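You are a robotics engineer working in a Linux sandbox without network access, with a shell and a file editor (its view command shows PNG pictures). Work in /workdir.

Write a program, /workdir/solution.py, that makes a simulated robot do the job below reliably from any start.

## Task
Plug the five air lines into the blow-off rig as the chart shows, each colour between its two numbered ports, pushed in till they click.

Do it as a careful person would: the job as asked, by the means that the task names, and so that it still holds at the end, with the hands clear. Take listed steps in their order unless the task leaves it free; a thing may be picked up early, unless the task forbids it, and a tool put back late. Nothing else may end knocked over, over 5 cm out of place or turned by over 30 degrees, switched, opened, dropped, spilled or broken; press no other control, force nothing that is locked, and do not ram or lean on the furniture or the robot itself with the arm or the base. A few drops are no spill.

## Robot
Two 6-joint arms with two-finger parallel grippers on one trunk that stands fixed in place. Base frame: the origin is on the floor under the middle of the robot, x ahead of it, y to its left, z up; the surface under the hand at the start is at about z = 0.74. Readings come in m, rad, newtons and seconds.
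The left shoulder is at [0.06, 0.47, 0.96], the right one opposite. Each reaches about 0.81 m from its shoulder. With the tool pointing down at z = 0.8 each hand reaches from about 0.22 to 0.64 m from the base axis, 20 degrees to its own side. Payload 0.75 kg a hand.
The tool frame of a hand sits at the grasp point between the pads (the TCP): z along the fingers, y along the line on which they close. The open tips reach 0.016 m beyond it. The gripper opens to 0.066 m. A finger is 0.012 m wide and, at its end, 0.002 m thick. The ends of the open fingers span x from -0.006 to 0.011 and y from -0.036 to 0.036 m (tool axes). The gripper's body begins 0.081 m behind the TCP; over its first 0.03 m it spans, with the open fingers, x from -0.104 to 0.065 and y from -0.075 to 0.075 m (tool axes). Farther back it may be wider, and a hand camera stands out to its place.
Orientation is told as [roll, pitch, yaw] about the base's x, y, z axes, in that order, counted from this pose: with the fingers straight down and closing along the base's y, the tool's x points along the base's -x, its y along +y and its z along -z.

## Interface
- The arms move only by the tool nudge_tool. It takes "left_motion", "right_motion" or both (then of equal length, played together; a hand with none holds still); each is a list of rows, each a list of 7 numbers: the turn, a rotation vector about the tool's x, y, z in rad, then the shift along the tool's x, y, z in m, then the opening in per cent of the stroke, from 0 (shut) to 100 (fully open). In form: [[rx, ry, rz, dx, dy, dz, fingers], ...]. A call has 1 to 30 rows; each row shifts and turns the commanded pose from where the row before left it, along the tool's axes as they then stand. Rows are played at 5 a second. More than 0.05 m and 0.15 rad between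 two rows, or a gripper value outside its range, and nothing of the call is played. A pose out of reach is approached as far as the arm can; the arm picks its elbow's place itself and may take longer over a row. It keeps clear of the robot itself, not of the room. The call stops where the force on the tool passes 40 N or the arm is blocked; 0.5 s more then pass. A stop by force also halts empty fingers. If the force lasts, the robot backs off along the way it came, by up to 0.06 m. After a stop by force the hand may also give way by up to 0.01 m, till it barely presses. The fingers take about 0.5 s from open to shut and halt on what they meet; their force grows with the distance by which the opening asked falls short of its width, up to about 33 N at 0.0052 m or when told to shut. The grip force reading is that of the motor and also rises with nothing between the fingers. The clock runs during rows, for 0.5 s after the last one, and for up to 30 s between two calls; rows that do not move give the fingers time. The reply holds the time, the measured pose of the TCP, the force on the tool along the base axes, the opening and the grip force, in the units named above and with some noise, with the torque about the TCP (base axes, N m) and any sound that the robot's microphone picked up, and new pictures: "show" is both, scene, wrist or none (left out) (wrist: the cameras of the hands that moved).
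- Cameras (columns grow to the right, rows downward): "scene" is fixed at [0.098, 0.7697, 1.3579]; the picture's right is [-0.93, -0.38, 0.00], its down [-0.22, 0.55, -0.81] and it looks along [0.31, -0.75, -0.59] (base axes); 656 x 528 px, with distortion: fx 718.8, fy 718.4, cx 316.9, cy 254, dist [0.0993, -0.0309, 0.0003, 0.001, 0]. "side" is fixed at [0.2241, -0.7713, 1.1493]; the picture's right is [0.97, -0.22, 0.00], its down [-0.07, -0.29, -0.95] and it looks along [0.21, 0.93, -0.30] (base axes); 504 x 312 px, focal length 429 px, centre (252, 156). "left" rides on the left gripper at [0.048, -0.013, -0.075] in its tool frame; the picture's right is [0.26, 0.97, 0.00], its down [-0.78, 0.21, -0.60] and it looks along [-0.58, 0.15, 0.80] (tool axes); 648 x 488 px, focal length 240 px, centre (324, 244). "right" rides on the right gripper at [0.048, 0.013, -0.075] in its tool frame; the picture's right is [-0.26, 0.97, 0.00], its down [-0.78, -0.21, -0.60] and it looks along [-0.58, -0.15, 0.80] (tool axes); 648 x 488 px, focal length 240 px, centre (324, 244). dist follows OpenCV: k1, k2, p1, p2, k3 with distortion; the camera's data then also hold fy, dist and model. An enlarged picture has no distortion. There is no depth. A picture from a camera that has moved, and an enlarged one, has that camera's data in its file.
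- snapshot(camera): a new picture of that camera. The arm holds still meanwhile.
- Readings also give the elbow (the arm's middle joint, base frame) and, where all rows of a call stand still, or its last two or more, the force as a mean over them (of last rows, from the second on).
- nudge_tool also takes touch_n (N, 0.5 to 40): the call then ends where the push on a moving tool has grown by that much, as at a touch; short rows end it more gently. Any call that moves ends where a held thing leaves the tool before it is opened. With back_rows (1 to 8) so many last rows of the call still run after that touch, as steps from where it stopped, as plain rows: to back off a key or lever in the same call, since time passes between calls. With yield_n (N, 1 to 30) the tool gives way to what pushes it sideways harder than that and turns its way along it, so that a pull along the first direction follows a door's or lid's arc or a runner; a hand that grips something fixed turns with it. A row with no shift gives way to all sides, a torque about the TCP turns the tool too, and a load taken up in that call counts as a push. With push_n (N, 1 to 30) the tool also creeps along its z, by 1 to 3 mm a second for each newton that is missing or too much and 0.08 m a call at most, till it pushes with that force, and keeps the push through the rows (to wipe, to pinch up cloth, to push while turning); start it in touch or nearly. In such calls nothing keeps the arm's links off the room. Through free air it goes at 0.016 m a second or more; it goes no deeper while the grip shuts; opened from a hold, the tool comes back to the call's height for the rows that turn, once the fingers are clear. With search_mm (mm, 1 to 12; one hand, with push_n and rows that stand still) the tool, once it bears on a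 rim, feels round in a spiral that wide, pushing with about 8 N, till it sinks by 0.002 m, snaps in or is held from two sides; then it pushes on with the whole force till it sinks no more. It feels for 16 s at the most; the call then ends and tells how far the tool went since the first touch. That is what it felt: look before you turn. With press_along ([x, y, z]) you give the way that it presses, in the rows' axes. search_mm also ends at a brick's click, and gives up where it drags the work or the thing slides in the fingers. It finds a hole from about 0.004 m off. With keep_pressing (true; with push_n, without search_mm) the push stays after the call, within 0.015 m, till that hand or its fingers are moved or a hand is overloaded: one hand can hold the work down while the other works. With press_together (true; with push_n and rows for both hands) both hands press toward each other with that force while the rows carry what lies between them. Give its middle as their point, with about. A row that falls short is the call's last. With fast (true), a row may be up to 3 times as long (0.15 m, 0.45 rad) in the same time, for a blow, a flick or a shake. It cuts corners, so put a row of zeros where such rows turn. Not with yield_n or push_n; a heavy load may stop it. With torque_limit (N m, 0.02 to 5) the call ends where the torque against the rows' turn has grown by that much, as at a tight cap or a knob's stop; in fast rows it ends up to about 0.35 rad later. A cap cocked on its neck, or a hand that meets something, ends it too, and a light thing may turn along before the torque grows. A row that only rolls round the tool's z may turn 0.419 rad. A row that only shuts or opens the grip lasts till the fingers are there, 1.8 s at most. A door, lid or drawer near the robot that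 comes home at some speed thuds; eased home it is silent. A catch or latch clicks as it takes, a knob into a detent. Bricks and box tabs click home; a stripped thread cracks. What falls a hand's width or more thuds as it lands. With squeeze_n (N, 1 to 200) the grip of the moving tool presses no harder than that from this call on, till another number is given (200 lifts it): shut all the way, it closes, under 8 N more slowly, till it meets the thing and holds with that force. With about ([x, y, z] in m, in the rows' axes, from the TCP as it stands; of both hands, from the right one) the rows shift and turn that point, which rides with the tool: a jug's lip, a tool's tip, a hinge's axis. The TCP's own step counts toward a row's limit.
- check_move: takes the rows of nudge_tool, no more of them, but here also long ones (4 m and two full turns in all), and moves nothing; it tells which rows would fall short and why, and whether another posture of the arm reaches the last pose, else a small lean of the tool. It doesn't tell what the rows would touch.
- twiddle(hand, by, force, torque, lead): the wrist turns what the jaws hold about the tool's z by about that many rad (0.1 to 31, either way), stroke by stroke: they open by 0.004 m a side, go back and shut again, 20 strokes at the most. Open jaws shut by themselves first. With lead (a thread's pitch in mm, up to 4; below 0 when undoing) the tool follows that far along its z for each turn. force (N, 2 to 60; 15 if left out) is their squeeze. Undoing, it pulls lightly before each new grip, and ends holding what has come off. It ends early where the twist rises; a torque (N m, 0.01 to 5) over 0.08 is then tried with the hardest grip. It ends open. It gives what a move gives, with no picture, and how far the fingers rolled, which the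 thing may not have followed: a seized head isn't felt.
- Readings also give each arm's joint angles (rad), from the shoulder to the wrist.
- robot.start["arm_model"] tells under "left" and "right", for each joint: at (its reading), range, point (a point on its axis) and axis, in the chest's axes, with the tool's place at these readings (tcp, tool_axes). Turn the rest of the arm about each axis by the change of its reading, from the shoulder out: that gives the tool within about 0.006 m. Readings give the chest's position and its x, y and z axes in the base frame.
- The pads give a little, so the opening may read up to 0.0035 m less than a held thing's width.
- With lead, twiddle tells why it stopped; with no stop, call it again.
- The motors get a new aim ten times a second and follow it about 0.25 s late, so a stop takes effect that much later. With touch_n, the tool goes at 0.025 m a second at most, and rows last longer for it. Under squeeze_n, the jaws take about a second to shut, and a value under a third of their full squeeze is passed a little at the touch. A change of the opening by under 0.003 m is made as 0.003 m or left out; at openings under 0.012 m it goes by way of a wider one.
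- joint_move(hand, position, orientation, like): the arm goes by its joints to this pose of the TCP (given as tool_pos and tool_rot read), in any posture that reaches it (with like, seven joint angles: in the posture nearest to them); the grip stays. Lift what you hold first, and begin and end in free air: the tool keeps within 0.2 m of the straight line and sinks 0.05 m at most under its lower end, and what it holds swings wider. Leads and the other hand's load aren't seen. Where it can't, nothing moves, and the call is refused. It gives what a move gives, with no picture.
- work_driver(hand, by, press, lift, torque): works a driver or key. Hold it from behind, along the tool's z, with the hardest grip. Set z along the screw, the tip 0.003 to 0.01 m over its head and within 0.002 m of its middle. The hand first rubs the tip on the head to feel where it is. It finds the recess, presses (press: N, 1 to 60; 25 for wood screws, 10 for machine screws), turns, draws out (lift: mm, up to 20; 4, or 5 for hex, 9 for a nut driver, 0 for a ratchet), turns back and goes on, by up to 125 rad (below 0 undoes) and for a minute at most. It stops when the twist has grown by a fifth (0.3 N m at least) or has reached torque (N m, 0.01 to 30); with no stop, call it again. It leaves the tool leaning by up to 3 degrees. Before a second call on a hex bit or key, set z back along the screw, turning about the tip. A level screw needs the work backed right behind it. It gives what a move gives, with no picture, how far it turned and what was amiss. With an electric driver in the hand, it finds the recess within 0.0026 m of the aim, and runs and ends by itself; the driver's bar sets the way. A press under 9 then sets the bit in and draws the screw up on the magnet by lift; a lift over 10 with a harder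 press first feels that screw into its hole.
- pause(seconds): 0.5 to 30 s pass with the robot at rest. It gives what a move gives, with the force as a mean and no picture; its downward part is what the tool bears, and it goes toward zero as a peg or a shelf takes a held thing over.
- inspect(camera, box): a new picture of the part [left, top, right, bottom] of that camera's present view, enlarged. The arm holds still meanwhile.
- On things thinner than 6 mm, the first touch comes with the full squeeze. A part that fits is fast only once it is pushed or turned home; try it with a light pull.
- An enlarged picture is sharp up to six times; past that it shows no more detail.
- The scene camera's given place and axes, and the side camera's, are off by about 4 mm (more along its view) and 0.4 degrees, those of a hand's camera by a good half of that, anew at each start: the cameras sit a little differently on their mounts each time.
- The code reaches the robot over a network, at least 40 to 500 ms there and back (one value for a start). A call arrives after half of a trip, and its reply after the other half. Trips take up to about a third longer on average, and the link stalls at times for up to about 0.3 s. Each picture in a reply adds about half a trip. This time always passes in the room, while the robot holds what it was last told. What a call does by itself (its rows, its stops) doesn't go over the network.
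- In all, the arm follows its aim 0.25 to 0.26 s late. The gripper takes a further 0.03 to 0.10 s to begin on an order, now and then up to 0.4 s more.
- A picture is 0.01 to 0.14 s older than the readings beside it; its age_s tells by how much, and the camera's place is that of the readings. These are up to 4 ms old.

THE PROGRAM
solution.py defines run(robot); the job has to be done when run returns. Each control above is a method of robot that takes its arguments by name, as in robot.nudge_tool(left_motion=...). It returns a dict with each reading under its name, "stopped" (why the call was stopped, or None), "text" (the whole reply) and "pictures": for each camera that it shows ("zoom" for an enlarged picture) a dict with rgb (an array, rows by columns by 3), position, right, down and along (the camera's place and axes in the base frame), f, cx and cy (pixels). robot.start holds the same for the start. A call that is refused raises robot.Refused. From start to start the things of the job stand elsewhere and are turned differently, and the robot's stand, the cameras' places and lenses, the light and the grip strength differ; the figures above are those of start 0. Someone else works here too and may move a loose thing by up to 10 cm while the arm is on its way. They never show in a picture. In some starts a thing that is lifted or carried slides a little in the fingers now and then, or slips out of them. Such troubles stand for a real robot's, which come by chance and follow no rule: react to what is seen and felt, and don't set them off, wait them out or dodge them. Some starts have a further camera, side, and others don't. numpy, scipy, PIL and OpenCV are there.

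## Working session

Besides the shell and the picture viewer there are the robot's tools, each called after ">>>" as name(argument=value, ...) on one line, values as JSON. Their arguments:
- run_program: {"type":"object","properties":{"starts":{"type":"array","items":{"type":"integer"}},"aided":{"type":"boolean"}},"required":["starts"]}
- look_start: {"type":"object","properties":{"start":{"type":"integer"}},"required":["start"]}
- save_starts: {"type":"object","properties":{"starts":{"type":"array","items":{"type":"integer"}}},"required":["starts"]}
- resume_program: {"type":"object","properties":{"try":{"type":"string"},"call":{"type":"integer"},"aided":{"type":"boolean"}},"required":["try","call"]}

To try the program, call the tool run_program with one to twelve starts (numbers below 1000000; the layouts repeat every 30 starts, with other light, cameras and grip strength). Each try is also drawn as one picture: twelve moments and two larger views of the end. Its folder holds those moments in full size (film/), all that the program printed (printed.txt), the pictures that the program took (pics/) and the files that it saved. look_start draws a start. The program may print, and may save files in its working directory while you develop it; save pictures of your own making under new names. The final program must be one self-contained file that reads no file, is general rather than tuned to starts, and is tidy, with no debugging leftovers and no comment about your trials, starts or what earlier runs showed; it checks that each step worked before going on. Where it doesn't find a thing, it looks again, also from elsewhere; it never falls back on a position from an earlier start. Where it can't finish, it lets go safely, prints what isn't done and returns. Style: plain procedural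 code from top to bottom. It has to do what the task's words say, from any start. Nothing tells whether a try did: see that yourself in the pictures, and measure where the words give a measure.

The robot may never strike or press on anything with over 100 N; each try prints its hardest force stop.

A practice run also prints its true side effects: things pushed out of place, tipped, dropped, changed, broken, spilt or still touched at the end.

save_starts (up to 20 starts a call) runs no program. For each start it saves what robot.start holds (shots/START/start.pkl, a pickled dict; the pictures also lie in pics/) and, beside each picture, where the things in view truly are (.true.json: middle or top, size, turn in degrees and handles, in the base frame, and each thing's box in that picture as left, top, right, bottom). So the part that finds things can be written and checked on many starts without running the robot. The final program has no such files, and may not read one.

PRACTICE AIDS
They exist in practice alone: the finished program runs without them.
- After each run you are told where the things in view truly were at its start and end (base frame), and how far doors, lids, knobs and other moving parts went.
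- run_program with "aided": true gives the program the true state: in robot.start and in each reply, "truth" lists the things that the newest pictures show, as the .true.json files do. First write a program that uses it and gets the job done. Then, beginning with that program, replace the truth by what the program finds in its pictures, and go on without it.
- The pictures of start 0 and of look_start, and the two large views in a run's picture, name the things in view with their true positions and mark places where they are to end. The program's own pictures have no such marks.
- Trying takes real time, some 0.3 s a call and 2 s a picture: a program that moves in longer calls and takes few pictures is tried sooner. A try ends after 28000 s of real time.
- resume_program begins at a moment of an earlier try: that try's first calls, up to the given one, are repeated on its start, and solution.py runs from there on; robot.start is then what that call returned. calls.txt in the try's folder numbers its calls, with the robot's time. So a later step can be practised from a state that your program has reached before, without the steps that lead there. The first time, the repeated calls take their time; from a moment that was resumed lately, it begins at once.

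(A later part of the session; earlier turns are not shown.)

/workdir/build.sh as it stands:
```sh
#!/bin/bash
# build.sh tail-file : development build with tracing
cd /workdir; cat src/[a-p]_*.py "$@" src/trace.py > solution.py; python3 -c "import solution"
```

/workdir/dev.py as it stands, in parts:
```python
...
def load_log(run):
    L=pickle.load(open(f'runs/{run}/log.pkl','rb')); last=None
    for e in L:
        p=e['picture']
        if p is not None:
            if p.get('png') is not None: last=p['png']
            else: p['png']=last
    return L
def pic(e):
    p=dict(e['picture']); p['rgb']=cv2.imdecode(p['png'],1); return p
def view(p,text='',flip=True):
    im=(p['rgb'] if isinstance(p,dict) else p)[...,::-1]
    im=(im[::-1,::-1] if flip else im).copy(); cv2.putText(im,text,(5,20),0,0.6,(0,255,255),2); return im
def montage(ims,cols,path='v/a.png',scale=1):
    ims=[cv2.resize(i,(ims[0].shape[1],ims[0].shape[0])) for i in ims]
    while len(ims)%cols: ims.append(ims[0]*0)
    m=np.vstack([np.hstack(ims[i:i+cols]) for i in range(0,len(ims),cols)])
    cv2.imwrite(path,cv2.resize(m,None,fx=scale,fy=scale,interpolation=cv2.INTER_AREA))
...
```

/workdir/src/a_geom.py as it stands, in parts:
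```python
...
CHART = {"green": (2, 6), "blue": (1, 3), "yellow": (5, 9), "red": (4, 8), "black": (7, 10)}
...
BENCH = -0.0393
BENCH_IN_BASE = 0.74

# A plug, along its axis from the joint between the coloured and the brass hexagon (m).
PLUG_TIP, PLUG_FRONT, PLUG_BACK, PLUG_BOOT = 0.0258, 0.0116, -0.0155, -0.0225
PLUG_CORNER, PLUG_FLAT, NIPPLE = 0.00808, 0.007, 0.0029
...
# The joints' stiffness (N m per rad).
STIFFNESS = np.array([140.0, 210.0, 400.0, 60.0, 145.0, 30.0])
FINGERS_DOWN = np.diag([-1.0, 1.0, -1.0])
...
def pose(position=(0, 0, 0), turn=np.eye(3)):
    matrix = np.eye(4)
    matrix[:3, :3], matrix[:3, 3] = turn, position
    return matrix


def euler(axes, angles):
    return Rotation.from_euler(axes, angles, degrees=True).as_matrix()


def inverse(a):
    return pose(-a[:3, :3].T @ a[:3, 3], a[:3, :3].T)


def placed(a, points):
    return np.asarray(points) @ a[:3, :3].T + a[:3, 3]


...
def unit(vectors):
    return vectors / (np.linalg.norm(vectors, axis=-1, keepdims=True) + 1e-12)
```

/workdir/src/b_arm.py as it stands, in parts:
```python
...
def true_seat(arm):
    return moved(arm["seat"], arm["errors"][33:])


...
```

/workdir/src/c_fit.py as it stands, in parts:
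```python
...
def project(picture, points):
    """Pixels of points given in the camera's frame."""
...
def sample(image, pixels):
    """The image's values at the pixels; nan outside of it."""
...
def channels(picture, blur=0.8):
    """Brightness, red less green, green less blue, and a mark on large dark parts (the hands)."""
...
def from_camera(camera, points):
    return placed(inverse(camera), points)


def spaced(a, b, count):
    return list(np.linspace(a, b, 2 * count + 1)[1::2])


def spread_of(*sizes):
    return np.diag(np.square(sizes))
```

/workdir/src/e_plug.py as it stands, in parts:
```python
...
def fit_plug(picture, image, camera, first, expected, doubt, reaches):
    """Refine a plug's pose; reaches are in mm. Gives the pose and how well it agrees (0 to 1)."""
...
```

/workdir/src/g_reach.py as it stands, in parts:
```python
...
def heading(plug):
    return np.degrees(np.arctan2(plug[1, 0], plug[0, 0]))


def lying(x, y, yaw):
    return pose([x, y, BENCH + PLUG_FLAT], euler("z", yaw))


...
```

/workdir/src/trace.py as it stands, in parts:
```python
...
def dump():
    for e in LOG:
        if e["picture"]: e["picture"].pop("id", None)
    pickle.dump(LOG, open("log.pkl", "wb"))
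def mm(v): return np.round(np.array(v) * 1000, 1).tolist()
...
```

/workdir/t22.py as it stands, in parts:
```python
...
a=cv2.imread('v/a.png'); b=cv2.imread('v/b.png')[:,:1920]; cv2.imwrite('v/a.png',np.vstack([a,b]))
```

```bash
cd /workdir; cat dev.py t20.py pushes.py; cat exp_common.py exp2.py; ls runs; cat runs/012_start0/say.txt | head -80
```

```text
from solution import *
import solution as S
def load_log(run):
    L=pickle.load(open(f'runs/{run}/log.pkl','rb')); last=None
    for e in L:
        p=e['picture']
        if p is not None:
            if p.get('png') is not None: last=p['png']
            else: p['png']=last
    return L
def pic(e):
    p=dict(e['picture']); p['rgb']=cv2.imdecode(p['png'],1); return p
def view(p,text='',flip=True):
    im=(p['rgb'] if isinstance(p,dict) else p)[...,::-1]
    im=(im[::-1,::-1] if flip else im).copy(); cv2.putText(im,text,(5,20),0,0.6,(0,255,255),2); return im
def montage(ims,cols,path='v/a.png',scale=1):
    ims=[cv2.resize(i,(ims[0].shape[1],ims[0].shape[0])) for i in ims]
    while len(ims)%cols: ims.append(ims[0]*0)
    m=np.vstack([np.hstack(ims[i:i+cols]) for i in range(0,len(ims),cols)])
    cv2.imwrite(path,cv2.resize(m,None,fx=scale,fy=scale,interpolation=cv2.INTER_AREA))
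def turns(L):
    out=[]
    for e in L:
        if e['tag']=='say' and e['text'].startswith('== '): out.append([])
        if out: out[-1].append(e)
    return out
def ortho(p,camera,z=BENCH+0.008,xs=(0.01,-0.27),ys=(0.42,-0.42),step=0.001):
    x,y=np.meshgrid(np.arange(xs[0],xs[1],-step),np.arange(ys[0],ys[1],-step),indexing='ij')
    px=project(p,from_camera(camera,np.dstack([x,y,x*0+z])))
    return cv2.remap(p['rgb'],px.astype(np.float32),None,cv2.INTER_LINEAR)
from dev import *
import functools
lay=pickle.load(open('layouts.pkl','rb'))
MATE={a:b for p in CHART.values() for a,b in (p,p[::-1])}
def leg(port,other,done):
    t=np.linspace(0,1,24); span=abs(other-PORT_Y[port])
    depth=(0.185-0.15*span) if done else 0.19
    h=np.interp(t,(0,0.1,0.35,0.65,0.9,1),(0,0.02,0.2,0.5,0.73,1))
    return np.c_[-0.036-depth*t,PORT_Y[port]+(other-PORT_Y[port])/2*h]
def cover(plug,port,other,done):
    pts=placed(plug,np.outer(np.linspace(-0.018,0.022,6),X))[:,:2]
    d=np.linalg.norm(pts[:,None]-leg(port,other,done),axis=2).min()
    grip=placed(plug,-0.015*X)[:2]
    body=np.linalg.norm(grip-[np.clip(grip[0],-0.04,0),PORT_Y[port]])
    return max(np.clip((0.03-d)/0.02,0,1),np.clip((0.045-body)/0.02,0,1))
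for s in range(30):
    rig,th=lay[s]; 
    y=round((rig[1,3]-0.008)/0.05)*0.05+0.008; x=0.5435 if rig[0,3]>0.52 else 0.4935
    P={}
    for c,ports in CHART.items():
        ps=[lying(t['centre'][0]-x,t['centre'][1]-y,t['yaw']-90) for t in th if t['name']==c+' air plug']
        ps.sort(key=lambda p:-p[1,3])
        for k,p in zip(ports,ps): P[k]=p
    C={(j,k,d):cover(P[j],k,PORT_Y[MATE[k]] if d else P[MATE[k]][1,3],d) for j in P for k in P for d in (0,1)}
    @functools.lru_cache(None)
    def best(S):
        if len(S)==10: return (0,())
        o=[]
        for j in P:
            if j in S: continue
            c=sum(C[j,k,int(MATE[k] in S)] for k in S if k!=MATE[j])
            if MATE[j] not in S:
                opening=(PORT_Y[j]-P[j][1,3])*(1 if j<MATE[j] else -1)
                c+=np.clip((0.02-opening)/0.04,0,1)*np.clip((-0.03-P[j][0,3])/0.05,0,1)*1.0
            c+=0.02*sum(MATE[k] not in S for k in S)
            r=best(S|{j}); o.append((c+r[0],((j,round(c,1)),)+r[1]))
        return min(o)
    b=best(frozenset()); print(s,round(b[0],2),' '.join(f'{j}'+(f'({c})' if c>0.1 else '') for j,c in b[1]))
import sys,re,glob,numpy as np
for p in sys.argv[1:]:
    T=open(p+'/say.txt').read().split('\n== ')[1:]
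    for b in T:
        L=b.split('\n'); rl=[l for l in L if l.startswith(' roll')]
        st=[l for l in L if l.startswith('   ') and not l.startswith('   start')]
        if not rl or not st: continue
        rows=[]
        for l in st:
            v=re.findall(r'\[([^\]]*)\]',l); rows.append((eval(v[0]),eval(v[2]),'snap' in l,'stopped' in l))
        F=[round(float(np.linalg.norm(r[1]))) for r in rows]
        w=[l for l in L if l.startswith(' width')][0].split()[2]
        print(p[-7:],' '.join(L[0].split()[1:5]),rl[0].split()[1],'el',eval(rl[0][rl[0].index('['):])[2],'g',w,'F',F,'d',[round(r[0][0],1) for r in rows[-3:]],'lat',max(max(abs(r[0][1]),abs(r[0][2])) for r in rows),'SNAP' if rows[-1][2] else '-','STOP' if rows[-1][3] else '')

def park(robot, arm, grip=None):
    up = true_tool(arm); up[2, 3] = max(up[2, 3], 0.09)
    travel(robot, arm, [up, hand_pose([-0.22, 0, 0.19], 15) + pose([0, arm["base"][1, 3] + arm["side"] * 0.33, 0], np.zeros((3, 3))) * [[1], [1], [1], [0]]], grip, 0.04)

def snap(robot, arm):
    return robot.snapshot(camera=arm["hand"])["pictures"][arm["hand"]]

def calibrate(robot, arm):
    s, y0 = arm["side"], arm["base"][1, 3]
    for i, (x, y, z, tilt, yaw, roll) in enumerate(((-0.12, 0.10, 0.05, 33, 0, -8), (-0.08, 0.03, 0.04, 25, -10, -15), (-0.12, 0.16, 0.06, 15, 20, 0), (-0.08, 0.24, 0.04, 22, -15, 0))):
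        travel(robot, arm, [hand_pose([x, y0 + s * y, z], tilt, s * yaw, s * roll)], 100, 0.04)
        picture = snap(robot, arm)
        if i == 0: locate_fingers(arm, picture)
        locate_camera(arm, picture, search=i < 2)
        e = LOG[-1]; print(arm["hand"], int(e["count"]), round(e["share"], 2), int(e["surprise"]), mm(e["change"][:3]), deg(e["change"][3:]))

def grasp_pose(plug, tilt):
    yaw = np.degrees(np.arctan2(plug[1, 0], plug[0, 0]))
    tool = hand_pose([0, 0, 0], tilt, yaw)
    heel = plug[:3, 3] + euler("z", yaw) @ [-0.0065, 0, -PLUG_FLAT + 0.0003]
    return shifted(tool, heel - placed(tool, FINGER_HEEL))

def look_held(robot, arm, held, extra=(), first=False):
    camera = true_tool(arm) @ true_seat(arm); plug = true_tool(arm) @ held
    box = placed(plug, [[x, y, z] for x in (-0.028, 0.03) for y in (-0.012, 0.012) for z in (-0.01, 0.01)])
    picture = close_look(robot, arm, camera, np.r_[box, np.reshape(extra, (-1, 3))])
    camera, ok = locate_camera(arm, picture); e = LOG[-1]
    seat = true_seat(arm)
    new, score = fit_plug(picture, channels(picture), seat, held, held, spread_of(0.003, 0.001, 0.003, 0.02, 0.1, 0.2), (2.5, 2, 1.5, 1, 0.7, 0.5, 0.4))
    trace("held", arm, picture, camera=seat, plug=new, score=score)
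    plug = camera @ inverse(seat) @ new
    print(" held", round(score, 2), mm(change_to(held, new)[:3]), deg(change_to(held, new)[3:]), "rig", ok, int(e["count"]), round(e["share"], 2), mm(e["change"][:3]), "tip", mm(placed(plug, X * PLUG_TIP)), "dir", deg(plug[1:3, 0]))
    return new


def restore(robot, path, index):
    e = pickle.load(open(path, "rb"))[index]
    arm = e["arm"]; arm["reply"] = robot.start
    arm["lens"] = pickle.load(open("/workdir/shots/0/start.pkl", "rb"))["pictures"][arm["hand"]]
    return arm, e

def news(r):
    return [l for l in r["text"].split("\n") if not l.startswith(("left_", "right_", "chest", "time", "left joints", "right joints", "stops so"))]

def job(robot):
    arm, e = restore(robot, "/workdir/runs/008_start0/log.pkl", 16)
    held = e["plug"]; port = 1
    tip = lambda: placed(held, X * PLUG_TIP)
    extra = [[0, PORT_Y[port] + y, z] for y in (-0.03, 0.03) for z in (-0.04, 0.035)]
    def show(tag):
        r = arm["reply"]
        print(tag, r["time"], mm(placed(true_tool(arm), tip()) - [0, PORT_Y[port], 0]), deg((true_tool(arm) @ held)[1:3, 0]), r["left_wrist_force"], r.get("left_mean force"), r["left_moment"], r["stopped"], news(r))
    slide(robot, arm, X * 0.007, loaded=True, rest=2); show("in")
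    K = np.array([90, 150, 400, 70, 145, 30.])
    slide(robot, arm, X * 0.003, loaded=True, rest=2); show("in")
    for i in range(10):
        tool, J = forward(arm, arm["joints"])
        off = placed(true_tool(arm), tip()) - [0, PORT_Y[port], 0]
        dq = J[:3].T @ (X * 2.5) / K + np.linalg.solve(J, np.r_[0.0007, -0.7 * off[1:], 0, 0, 0])
        ok = send(robot, arm, [forward(arm, arm["aim"] + dq)[0]], loaded=True, rest=2); show(i); print("     ", mm(arm["aim"] - arm["joints"]), mm(arm["joints"]))
        if i % 3 == 2: look_held(robot, arm, held, extra)
        if not ok: break
    held = look_held(robot, arm, held, extra)

def run(robot):
    try: job(robot)
    finally: dump()
003_start0
004_start0
004_start1
004_start2
004_start3
005_start0
006_start1
007_start1
008_start0
009_start0
010_start0
011_start0
012_start0
012_start10
012_start14
012_start15
013_start0
[0.544  0.056  0.7795] 115.55129386782647
== 0 black 10 right 20 [-147.3, -224.2] -31  t 47.3
 lying 0.63 [1.5, -2.8, -1.0] [-0.9, -0.1, -0.2]
 at grasp [0.5, 0.4, 1.4] [0.0, 0.0, 0.1] [-3.4, -3.7, 4.9]
 width 0.0149 33.0
 held 0.64 [-0.6, -0.0, 0.2] [-0.3, -0.1, -0.1] [] tip [-122.1, -239.1, 25.3] [-29.7, 0.4]
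 roll 0 0.0 [0.59, 0.57, 1.72, -0.28, 0.59, 0.87]
 held 0.62 [0.2, 0.0, -0.3] [-0.0, 0.6, 0.2] [(25, np.float64(0.51), [-0.2, -0.3, 0.2])] tip [-24.2, -1.8, -0.4] [-0.5, -1.0]
 held 0.61 [-0.2, -0.0, 0.3] [-0.1, -0.3, 0.1] [(25, np.float64(0.54), [-0.1, 0.0, 0.3])] tip [-9.6, -0.9, 1.2] [-0.4, -0.5]
 held 0.59 [-0.0, -0.0, 0.1] [0.0, -0.3, -0.1] [(23, np.float64(0.53), [-0.0, -0.0, 0.2])] tip [-2.5, 0.4, -0.3] [-0.3, -0.1]
   start [-2.5, 0.4, -0.3] [-0.3, -0.1] None [0.14, -0.3, 0.07] [-1.1, 9.5, -7.2, -5.1, 3.0, 0.7]  []
   in [0.5, 0.5, -0.3] [-0.4, -0.2] [-12.22, -7.69, 2.46] [0.18, -0.31, 0.11] [-1.7, 9.9, -8.2, -7.3, 3.9, -0.2]  []
   in [3.3, 0.1, -0.0] [-0.5, -0.3] [-15.31, -8.8, 3.72] [0.17, -0.3, 0.04] [-3.0, 10.5, -8.4, -6.6, 0.1, -3.0]  []
   0 [4.5, -0.2, 0.1] [-0.5, -0.5] [-14.02, -6.38, 4.56] [0.01, 0.22, -0.11] [-6.0, 7.7, -6.9, -14.2, -5.4, 3.3]  []
   1 [7.1, 0.1, -0.1] [-0.2, -0.4] [-16.8, -7.54, 1.86] [0.18, -0.24, 0.07] [-8.4, 1.9, -1.7, -16.1, -9.7, 9.3]  []
   2 [7.5, -0.0, -0.1] [-0.2, -0.4] [-15.81, -5.22, 1.98] [0.03, 0.11, 0.04] [-13.4, 0.7, -5.1, -19.0, -11.3, 8.6]  []
   3 [8.4, -0.1, 0.1] [-0.1, -0.3] [-16.75, -3.95, 1.76] [-0.12, 0.23, 0.07] [-16.7, 0.3, -9.9, -23.1, -9.1, 12.3]  []
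   4 [9.2, -0.1, 0.1] [-0.1, -0.3] [-22.59, -6.56, 1.18] [0.22, -0.19, 0.18] [-20.7, -1.0, -11.5, -26.3, -11.8, 12.7]  []
   5 [9.6, -0.1, 0.1] [-0.1, -0.3] [-23.33, -5.11, 2.88] [-0.15, 0.32, 0.07] [-25.3, -1.5, -14.8, -28.5, -14.1, 10.8]  []
   6 [12.9, -0.3, 0.3] [-0.2, 0.3] [-24.63, -5.67, 2.3] [-0.06, 0.54, -0.09] [-27.9, -5.1, -15.2, -22.7, -8.4, 3.8]  []
   7 [14.3, -0.3, -0.2] [-0.2, 0.1] [-28.54, -6.74, 0.01] [0.26, -0.21, 0.19] [-29.9, -8.7, -12.5, -29.2, -14.0, 8.8]  ['heard: snap']
 held 0.5 [-0.1, 0.1, -0.6] [-0.7, -3.0, -0.2] [(17, np.float64(0.5), [-0.2, 0.1, 0.4])] tip [14.1, 0.1, 2.0] [0.2, 3.1]
RESULT 10 right True
== 1 blue 3 left 20 [-113.5, 99.4] -13  t 27.2
 lying 0.67 [0.4, -1.5, 0.0] [0.2, 0.6, -0.3]
 at grasp [0.8, -0.8, 1.3] [-0.1, 0.0, 0.3] [-2.7, 4.0, 5.0]
 width 0.015 33.2
 held 0.63 [-0.2, -0.2, 1.4] [-0.7, -2.8, 1.9] [] tip [-89.4, 89.1, 26.0] [-15.3, 2.3]
 roll 0 0.0 [0.57, 0.58, 1.69, -0.28, 0.67, 0.81]
 held 0.67 [0.1, -0.0, -0.1] [-0.2, 0.2, -0.0] [(46, np.float64(0.52), [-0.2, -0.4, -0.1])] tip [-24.5, 0.2, -0.2] [0.3, -0.5]
 held 0.64 [-0.0, 0.0, 0.1] [-0.2, 0.0, 0.2] [(31, np.float64(0.51), [0.1, -0.2, 0.3])] tip [-10.6, 1.7, -0.4] [0.2, -0.3]
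 held 0.61 [-0.2, 0.1, 0.4] [-0.1, -0.6, -0.0] [(42, np.float64(0.55), [-0.1, -0.2, 0.2])] tip [-2.9, -0.7, 0.3] [0.3, 0.3]
   start [-2.9, -0.7, 0.3] [0.3, 0.3] None [-0.17, -0.3, -0.04] [-2.6, 9.2, -3.2, -4.4, 1.9, -5.0]  []
   in [1.0, -0.3, -0.2] [0.3, 0.3] [-13.29, 7.44, 2.0] [-0.15, -0.25, -0.07] [-2.9, 8.5, -3.1, -4.2, 2.5, -5.7]  []
   in [3.1, -0.4, 0.1] [0.2, 0.2] [-15.55, 8.34, 3.5] [-0.16, -0.27, -0.05] [-4.6, 9.3, -3.5, -4.0, -0.9, -6.5]  []
   0 [4.0, -0.4, 0.1] [0.1, 0.2] [-17.6, 7.2, 2.78] [-0.15, -0.27, -0.05] [-9.7, 7.5, -4.5, -9.0, -2.9, -2.5]  []
   1 [4.8, -0.4, 0.0] [-0.1, 0.1] [-17.54, 5.75, 2.73] [-0.12, 0.13, -0.03] [-15.4, 4.8, -3.7, -12.8, -8.2, 0.1]  []
   2 [5.4, -0.2, 0.1] [-0.0, 0.3] [-18.0, 3.3, 2.21] [0.17, 0.35, -0.1] [-20.7, 4.6, -8.4, -16.1, -6.3, -1.7]  []
   3 [7.7, -0.4, 0.1] [-0.2, 0.3] [-13.93, -0.19, 0.3] [0.09, 0.46, 0.03] [-23.6, 0.6, -5.2, -22.8, -8.2, 4.7]  []
   4 [8.6, -0.6, 0.1] [-0.6, 0.3] [-21.79, 2.04, -0.46] [-0.06, 0.15, -0.21] [-28.4, -1.0, -6.4, -29.0, -9.3, 13.7]  []
   5 [9.4, -0.6, 0.2] [-0.6, 0.3] [-24.4, 2.11, 0.96] [-0.16, 0.31, -0.08] [-34.8, -2.9, -6.6, -33.2, -12.5, 13.3]  []
   6 [9.8, -0.6, 0.2] [-0.4, 0.3] [-22.8, -2.06, 0.86] [0.23, 0.42, -0.19] [-41.5, -3.6, -8.7, -38.0, -14.3, 9.1]  []
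   7 [10.3, -0.5, 0.2] [-0.5, 0.3] [-30.53, 0.89, -0.53] [-0.42, 0.04, -0.22] [-48.2, -4.7, -10.2, -41.4, -17.2, 9.7]  []
   8 [12.3, -0.6, 0.6] [-0.7, 0.8] [-23.17, -5.83, 0.1] [0.03, 0.61, -0.06] [-52.9, -4.8, -14.3, -43.4, -9.6, 10.8]  []
   9 [13.6, -0.2, 1.1] [-0.8, 1.0] [-28.24, -4.08, -1.14] [-0.12, 0.61, -0.1] [-59.4, -3.8, -16.0, -41.9, -10.3, 9.0]  ['heard: snap']
 held 0.5 [1.2, -0.1, -0.6] [0.4, 8.5, -1.4] [(38, np.float64(0.52), [0.1, 0.4, 0.4])] tip [12.1, 0.5, -2.5] [0.3, -7.5]
RESULT 3 left True
== 2 yellow 5 left 20 [-117.2, 46.1] 39  t 142.6
 lying 0.69 [0.6, -2.3, -0.1] [-0.2, 0.8, -0.1]
 at grasp [1.6, -2.0, 2.1] [-0.8, -0.6, 0.3] [4.0, -4.2, 4.1]
 width 0.0146 32.6
 held 0.58 [-0.3, 0.3, 0.5] [2.3, -2.6, -2.8] [] tip [-95.7, 59.5, 22.3] [37.3, 2.2]
 roll 0 0.0 [0.7, 0.7, 1.45, -0.27, 0.79, 0.86]
 held 0.59 [-0.1, -0.1, 0.1] [0.6, 0.0, 0.0] [(48, np.float64(0.61), [0.1, -0.1, 0.4])] tip [-21.4, 0.8, 3.4] [0.1, -0.3]
 held 0.57 [-0.1, -0.1, 0.3] [0.7, -0.3, -0.4] [(53, np.float64(0.65), [0.1, -0.2, 0.1])] tip [-9.0, 0.1, 0.1] [0.2, 0.2]
 held 0.57 [-0.3, 0.1, 0.5] [-0.0, -0.8, 0.2] [(60, np.float64(0.59), [-0.1, -0.1, 0.2])] tip [-2.4, -0.4, 0.1] [0.1, 1.0]
   start [-2.4, -0.4, 0.1] [0.1, 1.0] None [-0.21, -0.25, -0.07] [-1.4, 9.9, 0.5, -5.6, -1.1, -1.7]  []
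   in [1.2, -0.2, 0.5] [0.1, 1.0] [-14.3, 10.9, 1.83] [-0.21, -0.24, -0.08] [-1.3, 10.2, 1.5, -5.9, -2.4, -1.2]  []
   in [2.9, -0.1, 0.2] [0.1, 0.9] [-15.39, 11.07, 3.33] [-0.15, -0.24, -0.07] [-2.4, 12.1, -1.6, -7.3, -2.9, -1.5]  []
   0 [4.0, 0.1, 0.1] [0.0, 0.9] [-17.07, 10.26, 3.25] [-0.11, -0.03, -0.01] [-8.2, 10.4, -2.1, -9.8, -5.5, 0.4]  []
   1 [5.3, -0.3, 0.5] [-0.3, 0.8] [-20.8, 10.98, 3.39] [-0.23, -0.27, -0.1] [-12.1, 8.0, 0.6, -18.6, -10.8, 11.3]  []
   2 [7.9, 0.2, 0.4] [-0.3, 1.2] [-15.9, 6.34, 1.82] [-0.32, -0.09, -0.18] [-16.8, 7.2, -1.4, -18.8, -4.6, 7.9]  []
   3 [8.5, 0.1, 0.2] [-0.2, 1.2] [-21.64, 8.75, 2.24] [-0.31, -0.18, -0.19] [-22.7, 6.1, -2.0, -20.7, -9.1, 6.0]  []
   4 [9.3, 0.0, 0.4] [-0.2, 1.3] [-14.07, 1.14, 3.86] [0.16, 0.44, 0.09] [-28.4, 5.7, -4.8, -22.5, -9.7, 4.1]  []
   5 [9.8, -0.1, 0.3] [-0.5, 1.3] [-26.93, 8.57, 3.57] [-0.1, -0.01, -0.15] [-33.4, 6.4, -7.9, -29.8, -10.7, 10.7]  []
   6 [10.3, -0.1, 0.2] [-0.5, 1.3] [-22.34, 2.8, 4.31] [0.07, 0.52, 0.04] [-39.7, 6.2, -9.9, -34.0, -12.9, 10.3]  []
   7 [13.0, 0.2, 0.5] [-0.3, 1.5] [-24.91, 4.34, 1.94] [0.03, 0.49, -0.02] [-44.2, 2.6, -6.1, -35.2, -14.5, 6.3]  ['heard: snap']
 held 0.49 [1.0, -0.2, -0.8] [1.2, 5.8, -0.7] [(43, np.float64(0.53), [0.1, 0.4, 0.2])] tip [11.7, 0.4, -1.7] [0.0, -4.4]
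RESULT 5 left True
== 3 green 2 left 15 [-120.5, 255.3] -12  t 190.2
 lying 0.64 [0.2, 0.4, -0.6] [0.2, -0.7, -0.4]
 at grasp [0.0, -0.5, -0.9] [-0.3, -0.6, -0.2] [4.0, -0.9, 5.4]
 width 0.015 32.6
 held 0.67 [-1.3, -0.1, -0.3] [-0.0, -1.7, 2.0] [] tip [-96.3, 247.2, 29.2] [-14.2, 2.2]
 roll 0 0.0 [0.43, 0.54, 1.77, -0.17, 0.66, 0.59]
 held 0.66 [0.1, -0.1, -0.2] [-0.1, 0.6, 0.1] [(25, np.float64(0.35), [-0.0, 0.0, 0.3])] tip [-24.7, 0.9, -0.6] [-0.2, -1.0]
 held 0.63 [-0.3, 0.1, 0.6] [-0.2, -0.9, 0.2] [(25, np.float64(0.31), [-0.2, -0.0, 0.1])] tip [-9.3, 0.2, 0.5] [-0.2, 0.2]
 held 0.64 [0.1, 0.0, -0.1] [-0.1, -0.1, -0.1] [(28, np.float64(0.36), [-0.1, -0.2, 0.0])] tip [-3.1, -0.3, 1.2] [-0.1, 0.3]
   start [-3.1, -0.3, 1.2] [-0.1, 0.3] None [-0.08, -0.28, -0.05] [-3.5, 6.8, -3.0, 1.2, -0.8, -2.1]  []
   in [1.1, 0.0, 0.0] [-0.1, 0.3] [-13.77, 5.28, 1.64] [-0.14, -0.31, -0.04] [-3.2, 6.3, -3.3, 1.3, 0.0, -2.0]  []
```

View /workdir/start0/pics/000_scene.png

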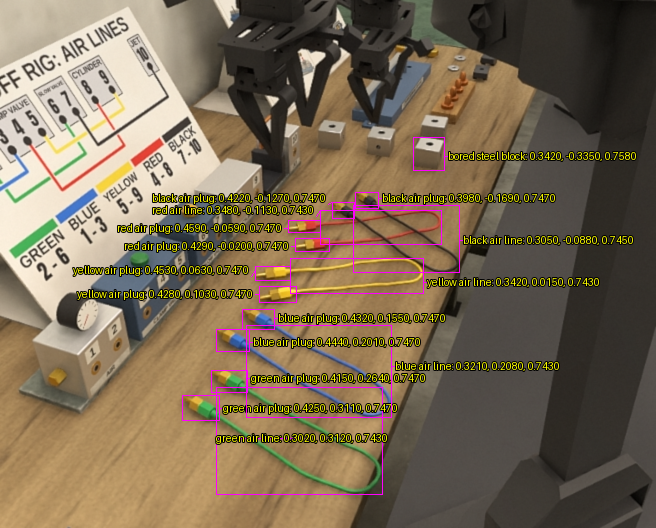

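```bash
cd /workdir; cat > t23.py <<'E'
from dev import *
L=load_log('012_start10')
S_=[e for e in L if e['tag']=='survey']
print(len(S_))
ims=[view(pic(e),str(i)) for i,e in enumerate(S_) if i in (0,1,2,15,16,17)]
montage(ims,3,'v/a.png',0.9)
E
python3 t23.py; cat t22.py | head -50
```

```text
54
from dev import *
import json
H={c:[] for c in list(CHART)+['table']}; meds=[]; thumbs=[]
for s in range(30):
    st=pickle.load(open(f'shots/{s}/start.pkl','rb'))
    for c in ('left','right'):
        p=st['pictures'][c]; th=json.load(open(f'shots/{s}/pics/000_{c}.true.json'))['things']
        rgb=cv2.GaussianBlur(p['rgb'].astype(np.float32),(0,0),0.7)+6
        f=np.dstack([np.log(rgb[...,0]/rgb[...,1]),np.log(rgb[...,1]/rgb[...,2]),np.log(rgb.max(2))])
        cam=camera_pose(p); x,y=np.meshgrid(np.arange(0.28,0.48,0.002),np.arange(-0.25,0.25,0.002))
        v=sample(f,project(p,from_camera(cam,np.dstack([x,y,x*0+0.74])))).reshape(-1,3); v=v[np.isfinite(v).all(1)&(v[:,2]>np.log(75))]
        if len(v)<500: continue
        m=np.median(v,0); meds.append(m); H['table'].append(v[::5]-m)
        for t in th:
            if t['name'].endswith('plug') and 'box' in t:
                b=t['box']; H[t['name'].split()[0]].append((f[max(b[1],0):b[3],max(b[0],0):b[2]]-m).reshape(-1,3))
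    thumbs.append(cv2.resize(view(st['pictures']['right'],str(s)),(194,146),interpolation=cv2.INTER_AREA))
meds=np.array(meds); print(meds.mean(0),meds.std(0),meds.min(0),meds.max(0))
ims=[]
for a,b in ((0,1),(1,2)):
  for c,v in H.items():
    v=np.concatenate(v); h=np.histogram2d(v[:,b],v[:,a],bins=160,range=[[-2,2],[-2,2]])[0][::-1]
    im=cv2.applyColorMap(cv2.resize((np.log1p(h)/np.log1p(h.max())*255).astype(np.uint8),(320,320),interpolation=0),cv2.COLORMAP_TURBO)
    for k in range(1,8): cv2.line(im,(k*40,0),(k*40,320),(160,160,160)); cv2.line(im,(0,k*40),(320,k*40),(160,160,160))
    cv2.putText(im,c+' '+'uvl'[a]+'uvl'[b],(5,20),0,0.6,(255,255,255),2); ims.append(im)
montage(ims,6); montage(thumbs,10,'v/b.png')
a=cv2.imread('v/a.png'); b=cv2.imread('v/b.png')[:,:1920]; cv2.imwrite('v/a.png',np.vstack([a,b]))
```

View /workdir/v/a.png

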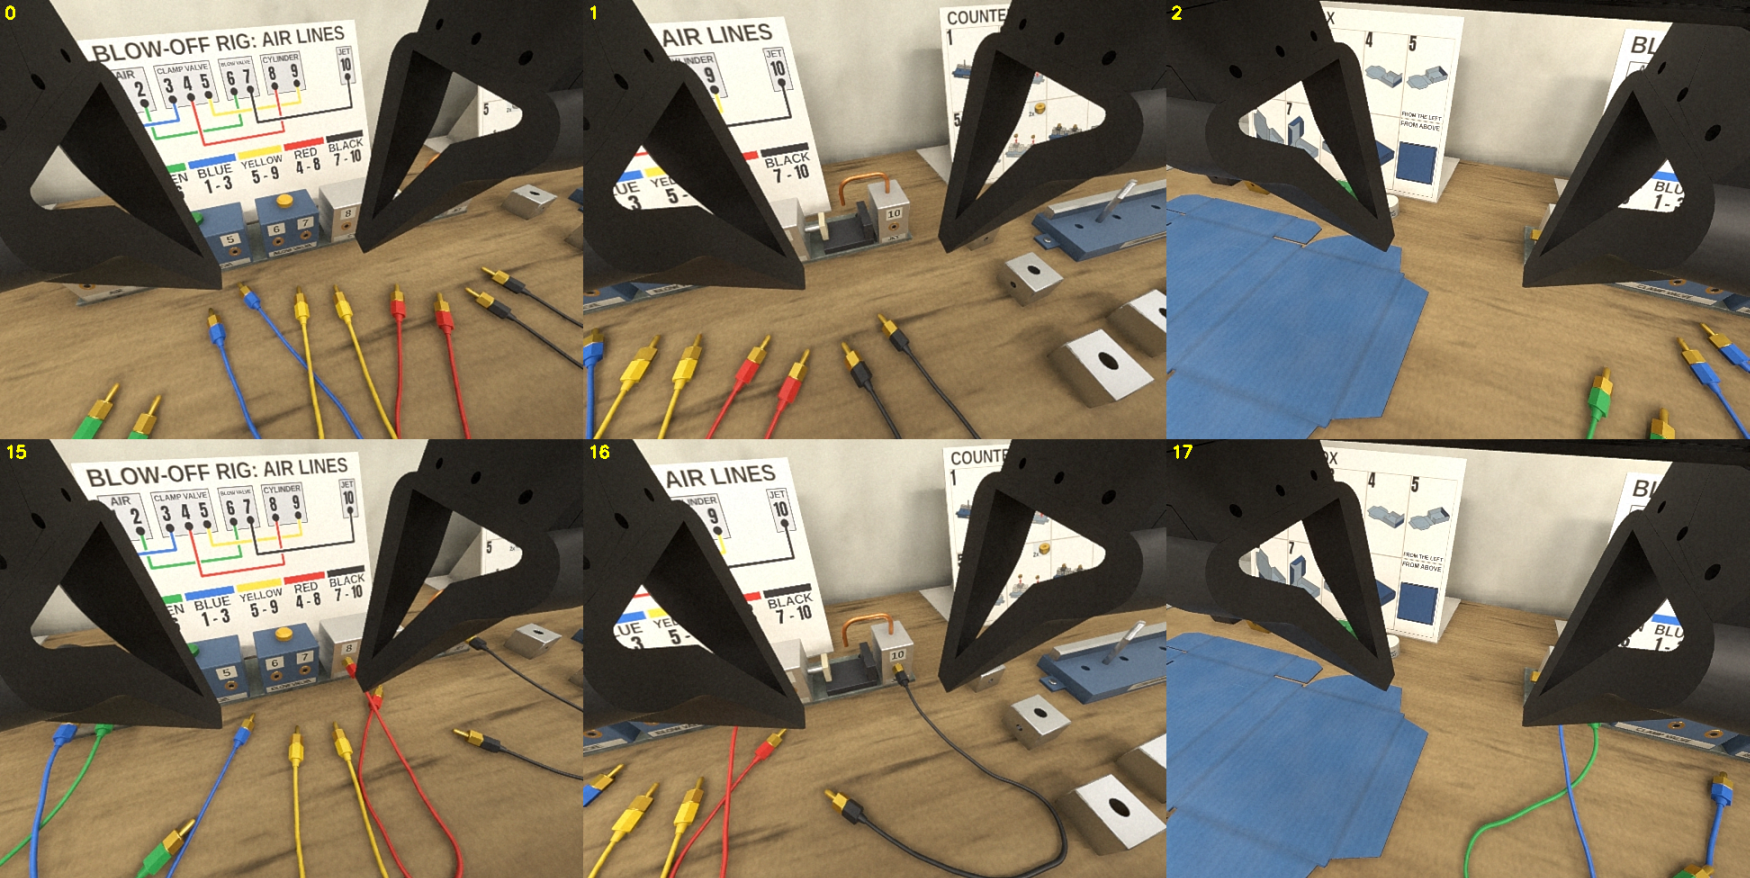

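```bash
cd /workdir; cat > src/f_find.py <<'E'


# ---------------------------------------------------------------- finding the loose plugs

def ramp(values, low, high):
    return np.clip((values - low) / (high - low), 0, 1)


def finger_mask(picture, seat):
    """Where the open fingers hide the view."""
    mask = np.zeros(picture["rgb"].shape[:2], np.uint8)
    for side in (1, -1):
        corners = [(x, side * y, z) for z, xs, ys in ((0.017, (-0.007, 0.010), (0.031, 0.037)),
                                                      (-0.045, (-0.032, 0.027), (0.03, 0.12)))
                   for x in xs for y in ys]
        pixels = project(picture, from_camera(seat, corners))
        cv2.fillConvexPoly(mask, cv2.convexHull(np.clip(pixels, -9000, 9000).astype(np.int32)), 1)
    return mask > 0


def paints(picture, camera, seat):
    """For each pixel, how plainly it shows each line's colour (yellow takes in the brass) and how
    bright it is, all judged against the bench; nan behind the fingers."""
    rgb = np.log(cv2.GaussianBlur(picture["rgb"].astype(np.float32), (0, 0), 0.6) + 6)
    tones = np.dstack([rgb[..., 0] - rgb[..., 1], rgb[..., 1] - rgb[..., 2], rgb.max(2)])
    tones[finger_mask(picture, seat)] = np.nan
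    bench = on_bench(picture, camera, tones, BENCH)[MAP_X < -0.02][:, np.abs(MAP_Y) < 0.31]
    red, warm, light = np.moveaxis(tones - np.nanmedian(bench, (0, 1)), 2, 0)
    colours = {"green": ramp(-red, 0.15, 0.4) * ramp(warm, -0.35, -0.15),
               "blue": ramp(-warm, 0.4, 0.7) * ramp(-red, 0.25, 0.45),
               "yellow": ramp(warm, 0.12, 0.32) * ramp(red, -0.3, -0.15) * ramp(-red, -0.4, -0.25),
               "red": ramp(red, 0.2, 0.45),
               "black": ramp(-light, 0.25, 0.55) * ramp(-warm, 0.03, 0.15) * ramp(red, -0.45, -0.3)
               * ramp(-red, -0.2, -0.05)}
    return np.dstack([colours[colour] for colour in CHART] + [light]).astype(np.float32)


def on_bench(picture, camera, image, height):
    """An image as seen from above, at the map's cells."""
    cells = np.dstack(np.meshgrid(MAP_X, MAP_Y, [height], indexing="ij"))
    points = from_camera(camera, cells)
    pixels = np.where(points[..., 2:] > 0.02, project(picture, points), -9)
    return np.dstack([sample(np.ascontiguousarray(layer), pixels) for layer in np.moveaxis(image, 2, 0)])


def stencil(yaw, *boxes):
    """A filter that sums up weighed means over boxes (from, to, least and most aside, weight) laid
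    out along a plug."""
    cells = np.dstack(np.mgrid[-22:23, -22:23]) * MAP_CELL @ euler("z", yaw)[:2, :2]
    along, aside, total = cells[..., 0], np.abs(cells[..., 1]), 0
    for start, end, inner, outer, weight in boxes:
        inside = np.minimum(np.minimum(along - start, end - along),
                            np.minimum(aside - inner, outer - aside))
        inside = ramp(inside, -MAP_CELL / 2, MAP_CELL / 2)
        total = total + weight * inside / inside.sum()
    return total.astype(np.float32)


def plug_guesses(layers, colour):
    """The places on a map that look most like a plug of this colour: (likeness, pose)."""
    own, brass = (np.nan_to_num(layers[..., list(CHART).index(c)]) for c in (colour, "yellow"))
    yaws, scores = np.arange(-180, 180, 10), []
    for yaw in yaws:
        body = cv2.filter2D(own, -1, stencil(yaw, (-0.014, -0.002, -1, 0.005, 1),
                                             (-0.014, 0.0, 0.012, 0.016, -0.6)))
        front = cv2.filter2D(brass, -1, stencil(yaw, (0.002, 0.010, -1, 0.005, 1),
                                                (0.017, 0.024, 0.007, 0.011, -0.5)))
        ends = cv2.filter2D(own, -1, stencil(yaw, (-0.04, -0.018, -1, 0.003, 1)))
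        ends += cv2.filter2D(brass, -1, stencil(yaw, (0.012, 0.022, -1, 0.002, 1),
                                                (0.03, 0.042, -1, 0.004, -1)))
        scores.append(np.sqrt(np.maximum(body, 0) * np.maximum(front, 0)) * (0.7 + 0.2 * ends)
                      * (MAP_X + max(np.cos(np.radians(yaw)) * 0.02, 0.003) < 0.003)[:, None])
    best, turn = np.max(scores, 0), np.argmax(scores, 0)
    peaks = (best == cv2.dilate(best.astype(np.float32), np.ones((7, 7)))) & (best > 0.25)
    return sorted(((best[i, j], lying(MAP_X[i], MAP_Y[j], yaws[turn[i, j]]))
                   for i, j in np.argwhere(peaks)), key=lambda guess: -guess[0])[:5]
E
python3 - <<'E'
import re
p='src/a_geom.py'; s=open(p).read()
s=s.replace('''# A plug, along''','''# The cells of the map of the bench before the rig (m).
MAP_CELL = 0.002
MAP_X, MAP_Y = np.arange(-0.3, 0.02, MAP_CELL), np.arange(-0.46, 0.46, MAP_CELL)

# A plug, along''')
s=s.replace("[140.0, 210.0, 400.0, 60.0, 145.0, 30.0]","[150.0, 215.0, 470.0, 56.0, 130.0, 30.0]")
open(p,'w').write(s)
E
./build.sh exp3.py
cat >> dev.py <<'E'
def true_rig(rig):
    return pose([0.5435 if rig[0,3]>0.52 else 0.4935, round((rig[1,3]-0.008)/0.05)*0.05+0.008, BENCH_IN_BASE-BENCH])
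def true_plugs(truth,rig):
    return [(t['name'].split()[0],inverse(true_rig(rig))@pose(t['centre'],euler('z',t['yaw']-90))@pose(-0.0015*X)) for t in truth if t['name'].endswith('plug')]
PAL=np.array([[0,200,0],[30,90,255],[255,230,0],[255,0,0],[255,255,255]],np.float32)
def paint_im(l):
    im=np.clip(np.nan_to_num(l[...,:5])@PAL,0,255); im[np.isnan(l[...,0])]=70; return im.astype(np.uint8)
E
cat > t24.py <<'E'
from dev import *
ims=[]
for run,i in (('012_start10',15),('012_start0',12),('012_start14',9),('012_start15',19)):
    e=[e for e in load_log(run) if e['tag']=='survey'][i]; p=pic(e)
    l=paints(p,e['camera'],true_seat(e['arm']))
    ims+=[view(p),view(paint_im(l))]
montage(ims[::2]+ims[1::2],4,'v/a.png',0.75)
E
python3 t24.py
```

```text
(no output)
```

View /workdir/v/a.png

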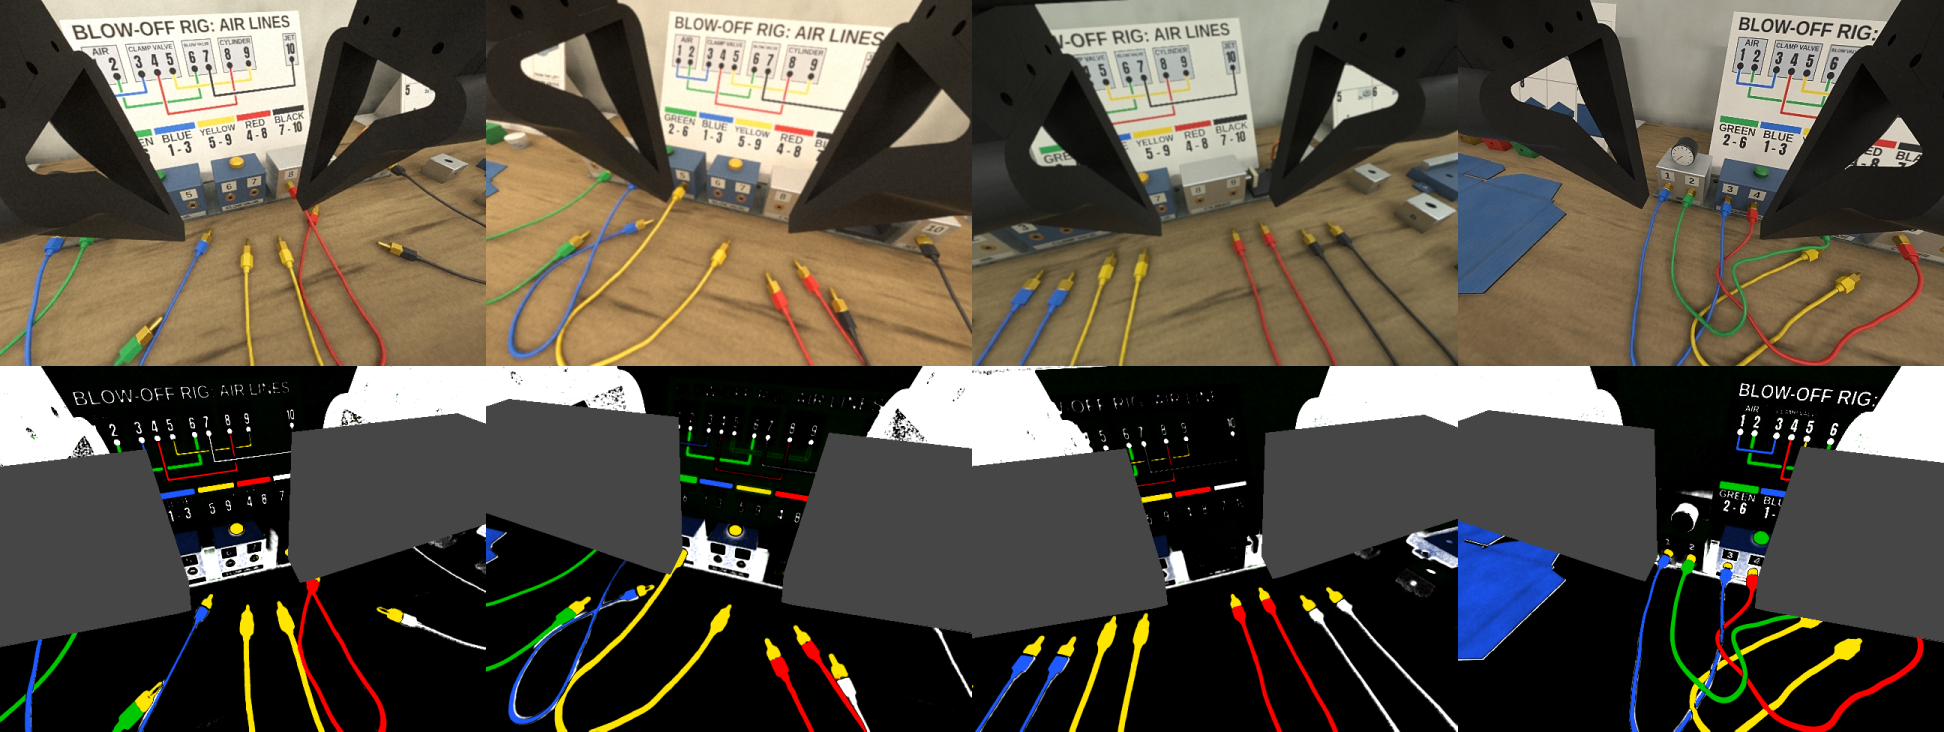

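```bash
cd /workdir; python3 - <<'E'
p='src/f_find.py'; s=open(p).read()
s=s.replace("(-0.045, (-0.032, 0.027), (0.03, 0.12))","(-0.045, (-0.032, 0.022), (0.035, 0.09))")
s=s.replace("((0.017, (-0.007, 0.010), (0.031, 0.037))","((0.016, (-0.006, 0.009), (0.032, 0.037))")
s=s.replace('''    return np.dstack([colours[colour] for colour in CHART] + [light]).astype(np.float32)
''','''    colours["black"] *= 1 - cv2.dilate(np.nan_to_num(colours["blue"]), np.ones((3, 3)))
    glint = ramp(light, 0.25, 0.45) * ramp(warm, -0.3, -0.15) * (1 - colours["red"]) * (1 - colours["green"])
    brass = np.maximum(colours["yellow"], glint)
    return np.dstack([colours[colour] for colour in CHART] + [brass]).astype(np.float32)
''')
s=s.replace('''(np.nan_to_num(layers[..., list(CHART).index(c)]) for c in (colour, "yellow"))''','''(np.nan_to_num(layers[..., index]) for index in (list(CHART).index(colour), -1))''')
s+='''

def likeness(picture, shades, camera, plug, colour):
    """How well the colours in a picture fit a plug at this pose (0 to 1)."""
    eye = from_camera(plug, camera[:3, 3])
    up = unit(eye * [0, 1, 1])
    means = []
    for start, end, radius, layer in ((PLUG_BACK, 0, PLUG_FLAT, list(CHART).index(colour)),
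                                      (0, PLUG_FRONT, PLUG_FLAT, -1)):
        points = [X * x + radius * (up * np.cos(angle) + np.cross(X, up) * np.sin(angle))
                  for x in spaced(start + 0.001, end - 0.001, 5) for angle in np.linspace(-0.8, 0.8, 5)]
        pixels = project(picture, from_camera(camera, placed(plug, points)))
        means.append(np.nan_to_num(sample(np.ascontiguousarray(shades[..., layer]), pixels[None])).mean())
    return np.sqrt(np.prod(means))


def find_plugs(picture, camera, seat, colours, near=None):
    """The loose plugs of these colours in a picture, or only those near a place."""
    shades, image = paints(picture, camera, seat), channels(picture)
    layers = on_bench(picture, camera, shades, BENCH + 0.011)
    doubt, found = spread_of(0.006, 0.006, 0.0015, 0.06, 0.06, 0.2), []
    for colour in colours:
        for rough, guess in plug_guesses(layers, colour):
            if near is not None and np.linalg.norm((guess - near)[:2, 3]) > 0.04:
                continue
            fits = [fit_plug(picture, image, camera, guess @ pose(X * slip), guess, doubt,
                             (4, 3, 2, 1.5, 1)) for slip in (0, 0.004, -0.004)]
            fits = [(edges * likeness(picture, shades, camera, plug, colour), edges, plug) for plug, edges in fits]
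            score, edges, plug = max(fits, key=lambda fit: fit[0])
            found.append({"colour": colour, "pose": plug, "score": score, "rough": rough, "edges": edges})
    return found
'''
open(p,'w').write(s)
E
./build.sh exp3.py
cat > t25.py <<'E'
from dev import *
import sys
from multiprocessing import Pool
def one(a):
    e=a; p=pic(e); t0=time.time()
    F=find_plugs(p,e['camera'],true_seat(e['arm']),CHART); dt=time.time()-t0
    T=true_plugs(e['truth'],e['rig']); mask=finger_mask(p,true_seat(e['arm']))
    vis=[]
    for c,t in T:
        px=project(p,from_camera(e['camera'],placed(t,np.outer([-0.018,0,0.02],X)))).round().astype(int)
        vis.append(t[2,3]<-0.02 and (px>=0).all() and (px<[648,488]).all() and not mask[px[:,1],px[:,0]].any())
    return F,T,vis,dt
if __name__=='__main__':
    E=[]
    for run in sys.argv[2:]:
        for i,e in enumerate([e for e in load_log(run) if e['tag']=='survey']):
            if i%int(sys.argv[1])==0: e['id']=(run,i); E.append(e)
    cv2.setNumThreads(1)
    R=Pool(2).map(one,E); pickle.dump([(e['id'],r) for e,r in zip(E,R)],open('det.pkl','wb'))
    good=[];bad=[];miss=[]
    for e,(F,T,vis,dt) in zip(E,R):
        hit=set()
        for f in F:
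            m=[(np.linalg.norm((f['pose']-t)[:2,3]),abs((heading(f['pose'])-heading(t)+180)%360-180),k) for k,(c,t) in enumerate(T) if c==f['colour']]
            m=min(m) if m else (1,0,0)
            row=(f['colour'],round(f['score'],2),round(float(f['rough']),2),round(f['edges'],2),round(m[0]*1000,1),round(m[1]),e['id'],mm(f['pose'][:2,3]))
            if m[0]<0.012 and m[1]<25: good.append(row); hit.add(m[2])
            else: bad.append(row)
        miss+=[(c,e['id'],mm(t[:3,3]),round(heading(t))) for k,(c,t) in enumerate(T) if vis[k] and k not in hit]
    print('time',np.mean([r[3] for r in R]),len(good),len(bad),len(miss))
    for c in CHART:
        g=np.array([r[1:6] for r in good if r[0]==c]); print(c,len(g),np.percentile(g,[5,50,95],axis=0).T.round(2).tolist())
    print('BAD',*sorted(bad,key=lambda r:-r[1])[:14],sep='\n'); print('MISS',*miss[:14],sep='\n')
E
OMP_NUM_THREADS=1 python3 t25.py 2 012_start0 012_start10 012_start14 012_start15 | sed 's/np.float64//g;s/np.float32//g'
```

```text
time 3.3987765117567412 354 712 6
green 49 [[0.07, 0.67, 0.75], [0.51, 1.06, 1.06], [0.17, 0.67, 0.75], [0.6, 1.9, 7.34], [0.0, 1.0, 15.0]]
blue 74 [[0.18, 0.5, 0.75], [0.83, 0.97, 1.01], [0.24, 0.52, 0.78], [0.7, 2.2, 8.85], [0.0, 1.0, 10.35]]
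yellow 90 [[0.19, 0.7, 0.79], [1.02, 1.08, 1.1], [0.23, 0.7, 0.79], [0.7, 1.5, 9.01], [0.0, 1.0, 5.0]]
red 65 [[0.19, 0.62, 0.77], [0.92, 1.06, 1.1], [0.23, 0.63, 0.77], [0.6, 1.5, 6.96], [0.0, 1.0, 7.0]]
black 76 [[0.24, 0.65, 0.73], [0.77, 1.02, 1.04], [0.29, 0.66, 0.75], [0.9, 2.6, 9.75], [0.0, 1.0, 7.25]]
BAD
('yellow', (0.39), 0.88, (0.43), (86.0), 168, ('012_start15', 6), [-114.1, 74.4])
('yellow', (0.38), 1.01, (0.38), (15.5), 177, ('012_start10', 48), [0.8, 96.5])
('yellow', (0.36), 0.64, (0.5), (107.0), 155, ('012_start10', 10), [-68.0, 130.2])
('yellow', (0.35), 0.98, (0.35), (15.3), 180, ('012_start10', 36), [0.3, 96.3])
('blue', (0.32), 0.93, (0.4), (12.5), 2, ('012_start10', 8), [-57.5, 96.5])
('yellow', (0.3), 0.98, (0.31), (14.9), 172, ('012_start10', 42), [0.4, 94.7])
('yellow', (0.29), 0.58, (0.44), (116.3), 170, ('012_start0', 0), [-76.2, -111.1])
('yellow', (0.29), 0.92, (0.37), (18.8), 180, ('012_start0', 16), [-97.7, 10.8])
('red', (0.29), 1.0, (0.31), (15.5), 5, ('012_start0', 20), [-92.6, -131.8])
('yellow', (0.29), 0.68, (0.33), (203.1), 111, ('012_start10', 0), [-117.8, -225.7])
('yellow', (0.29), 0.93, (0.35), (16.0), 179, ('012_start14', 44), [-81.5, 38.9])
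('yellow', (0.29), 0.94, (0.35), (16.2), 179, ('012_start14', 50), [-81.6, 39.0])
('red', (0.28), 0.99, (0.29), (13.6), 6, ('012_start0', 14), [-91.0, -130.5])
('yellow', (0.28), 0.94, (0.35), (16.2), 180, ('012_start14', 8), [-81.5, 39.2])
MISS
('red', ('012_start0', 14), [-85.7, -117.9, -32.3], 37)
('black', ('012_start0', 14), [-115.9, -156.5, -32.3], 21)
('red', ('012_start0', 20), [-85.7, -117.9, -32.3], 37)
('black', ('012_start0', 20), [-115.9, -156.5, -32.3], 21)
('blue', ('012_start10', 8), [-51.8, 85.3, -32.3], 27)
('red', ('012_start15', 8), [-37.0, -110.0, -32.3], 0)
```

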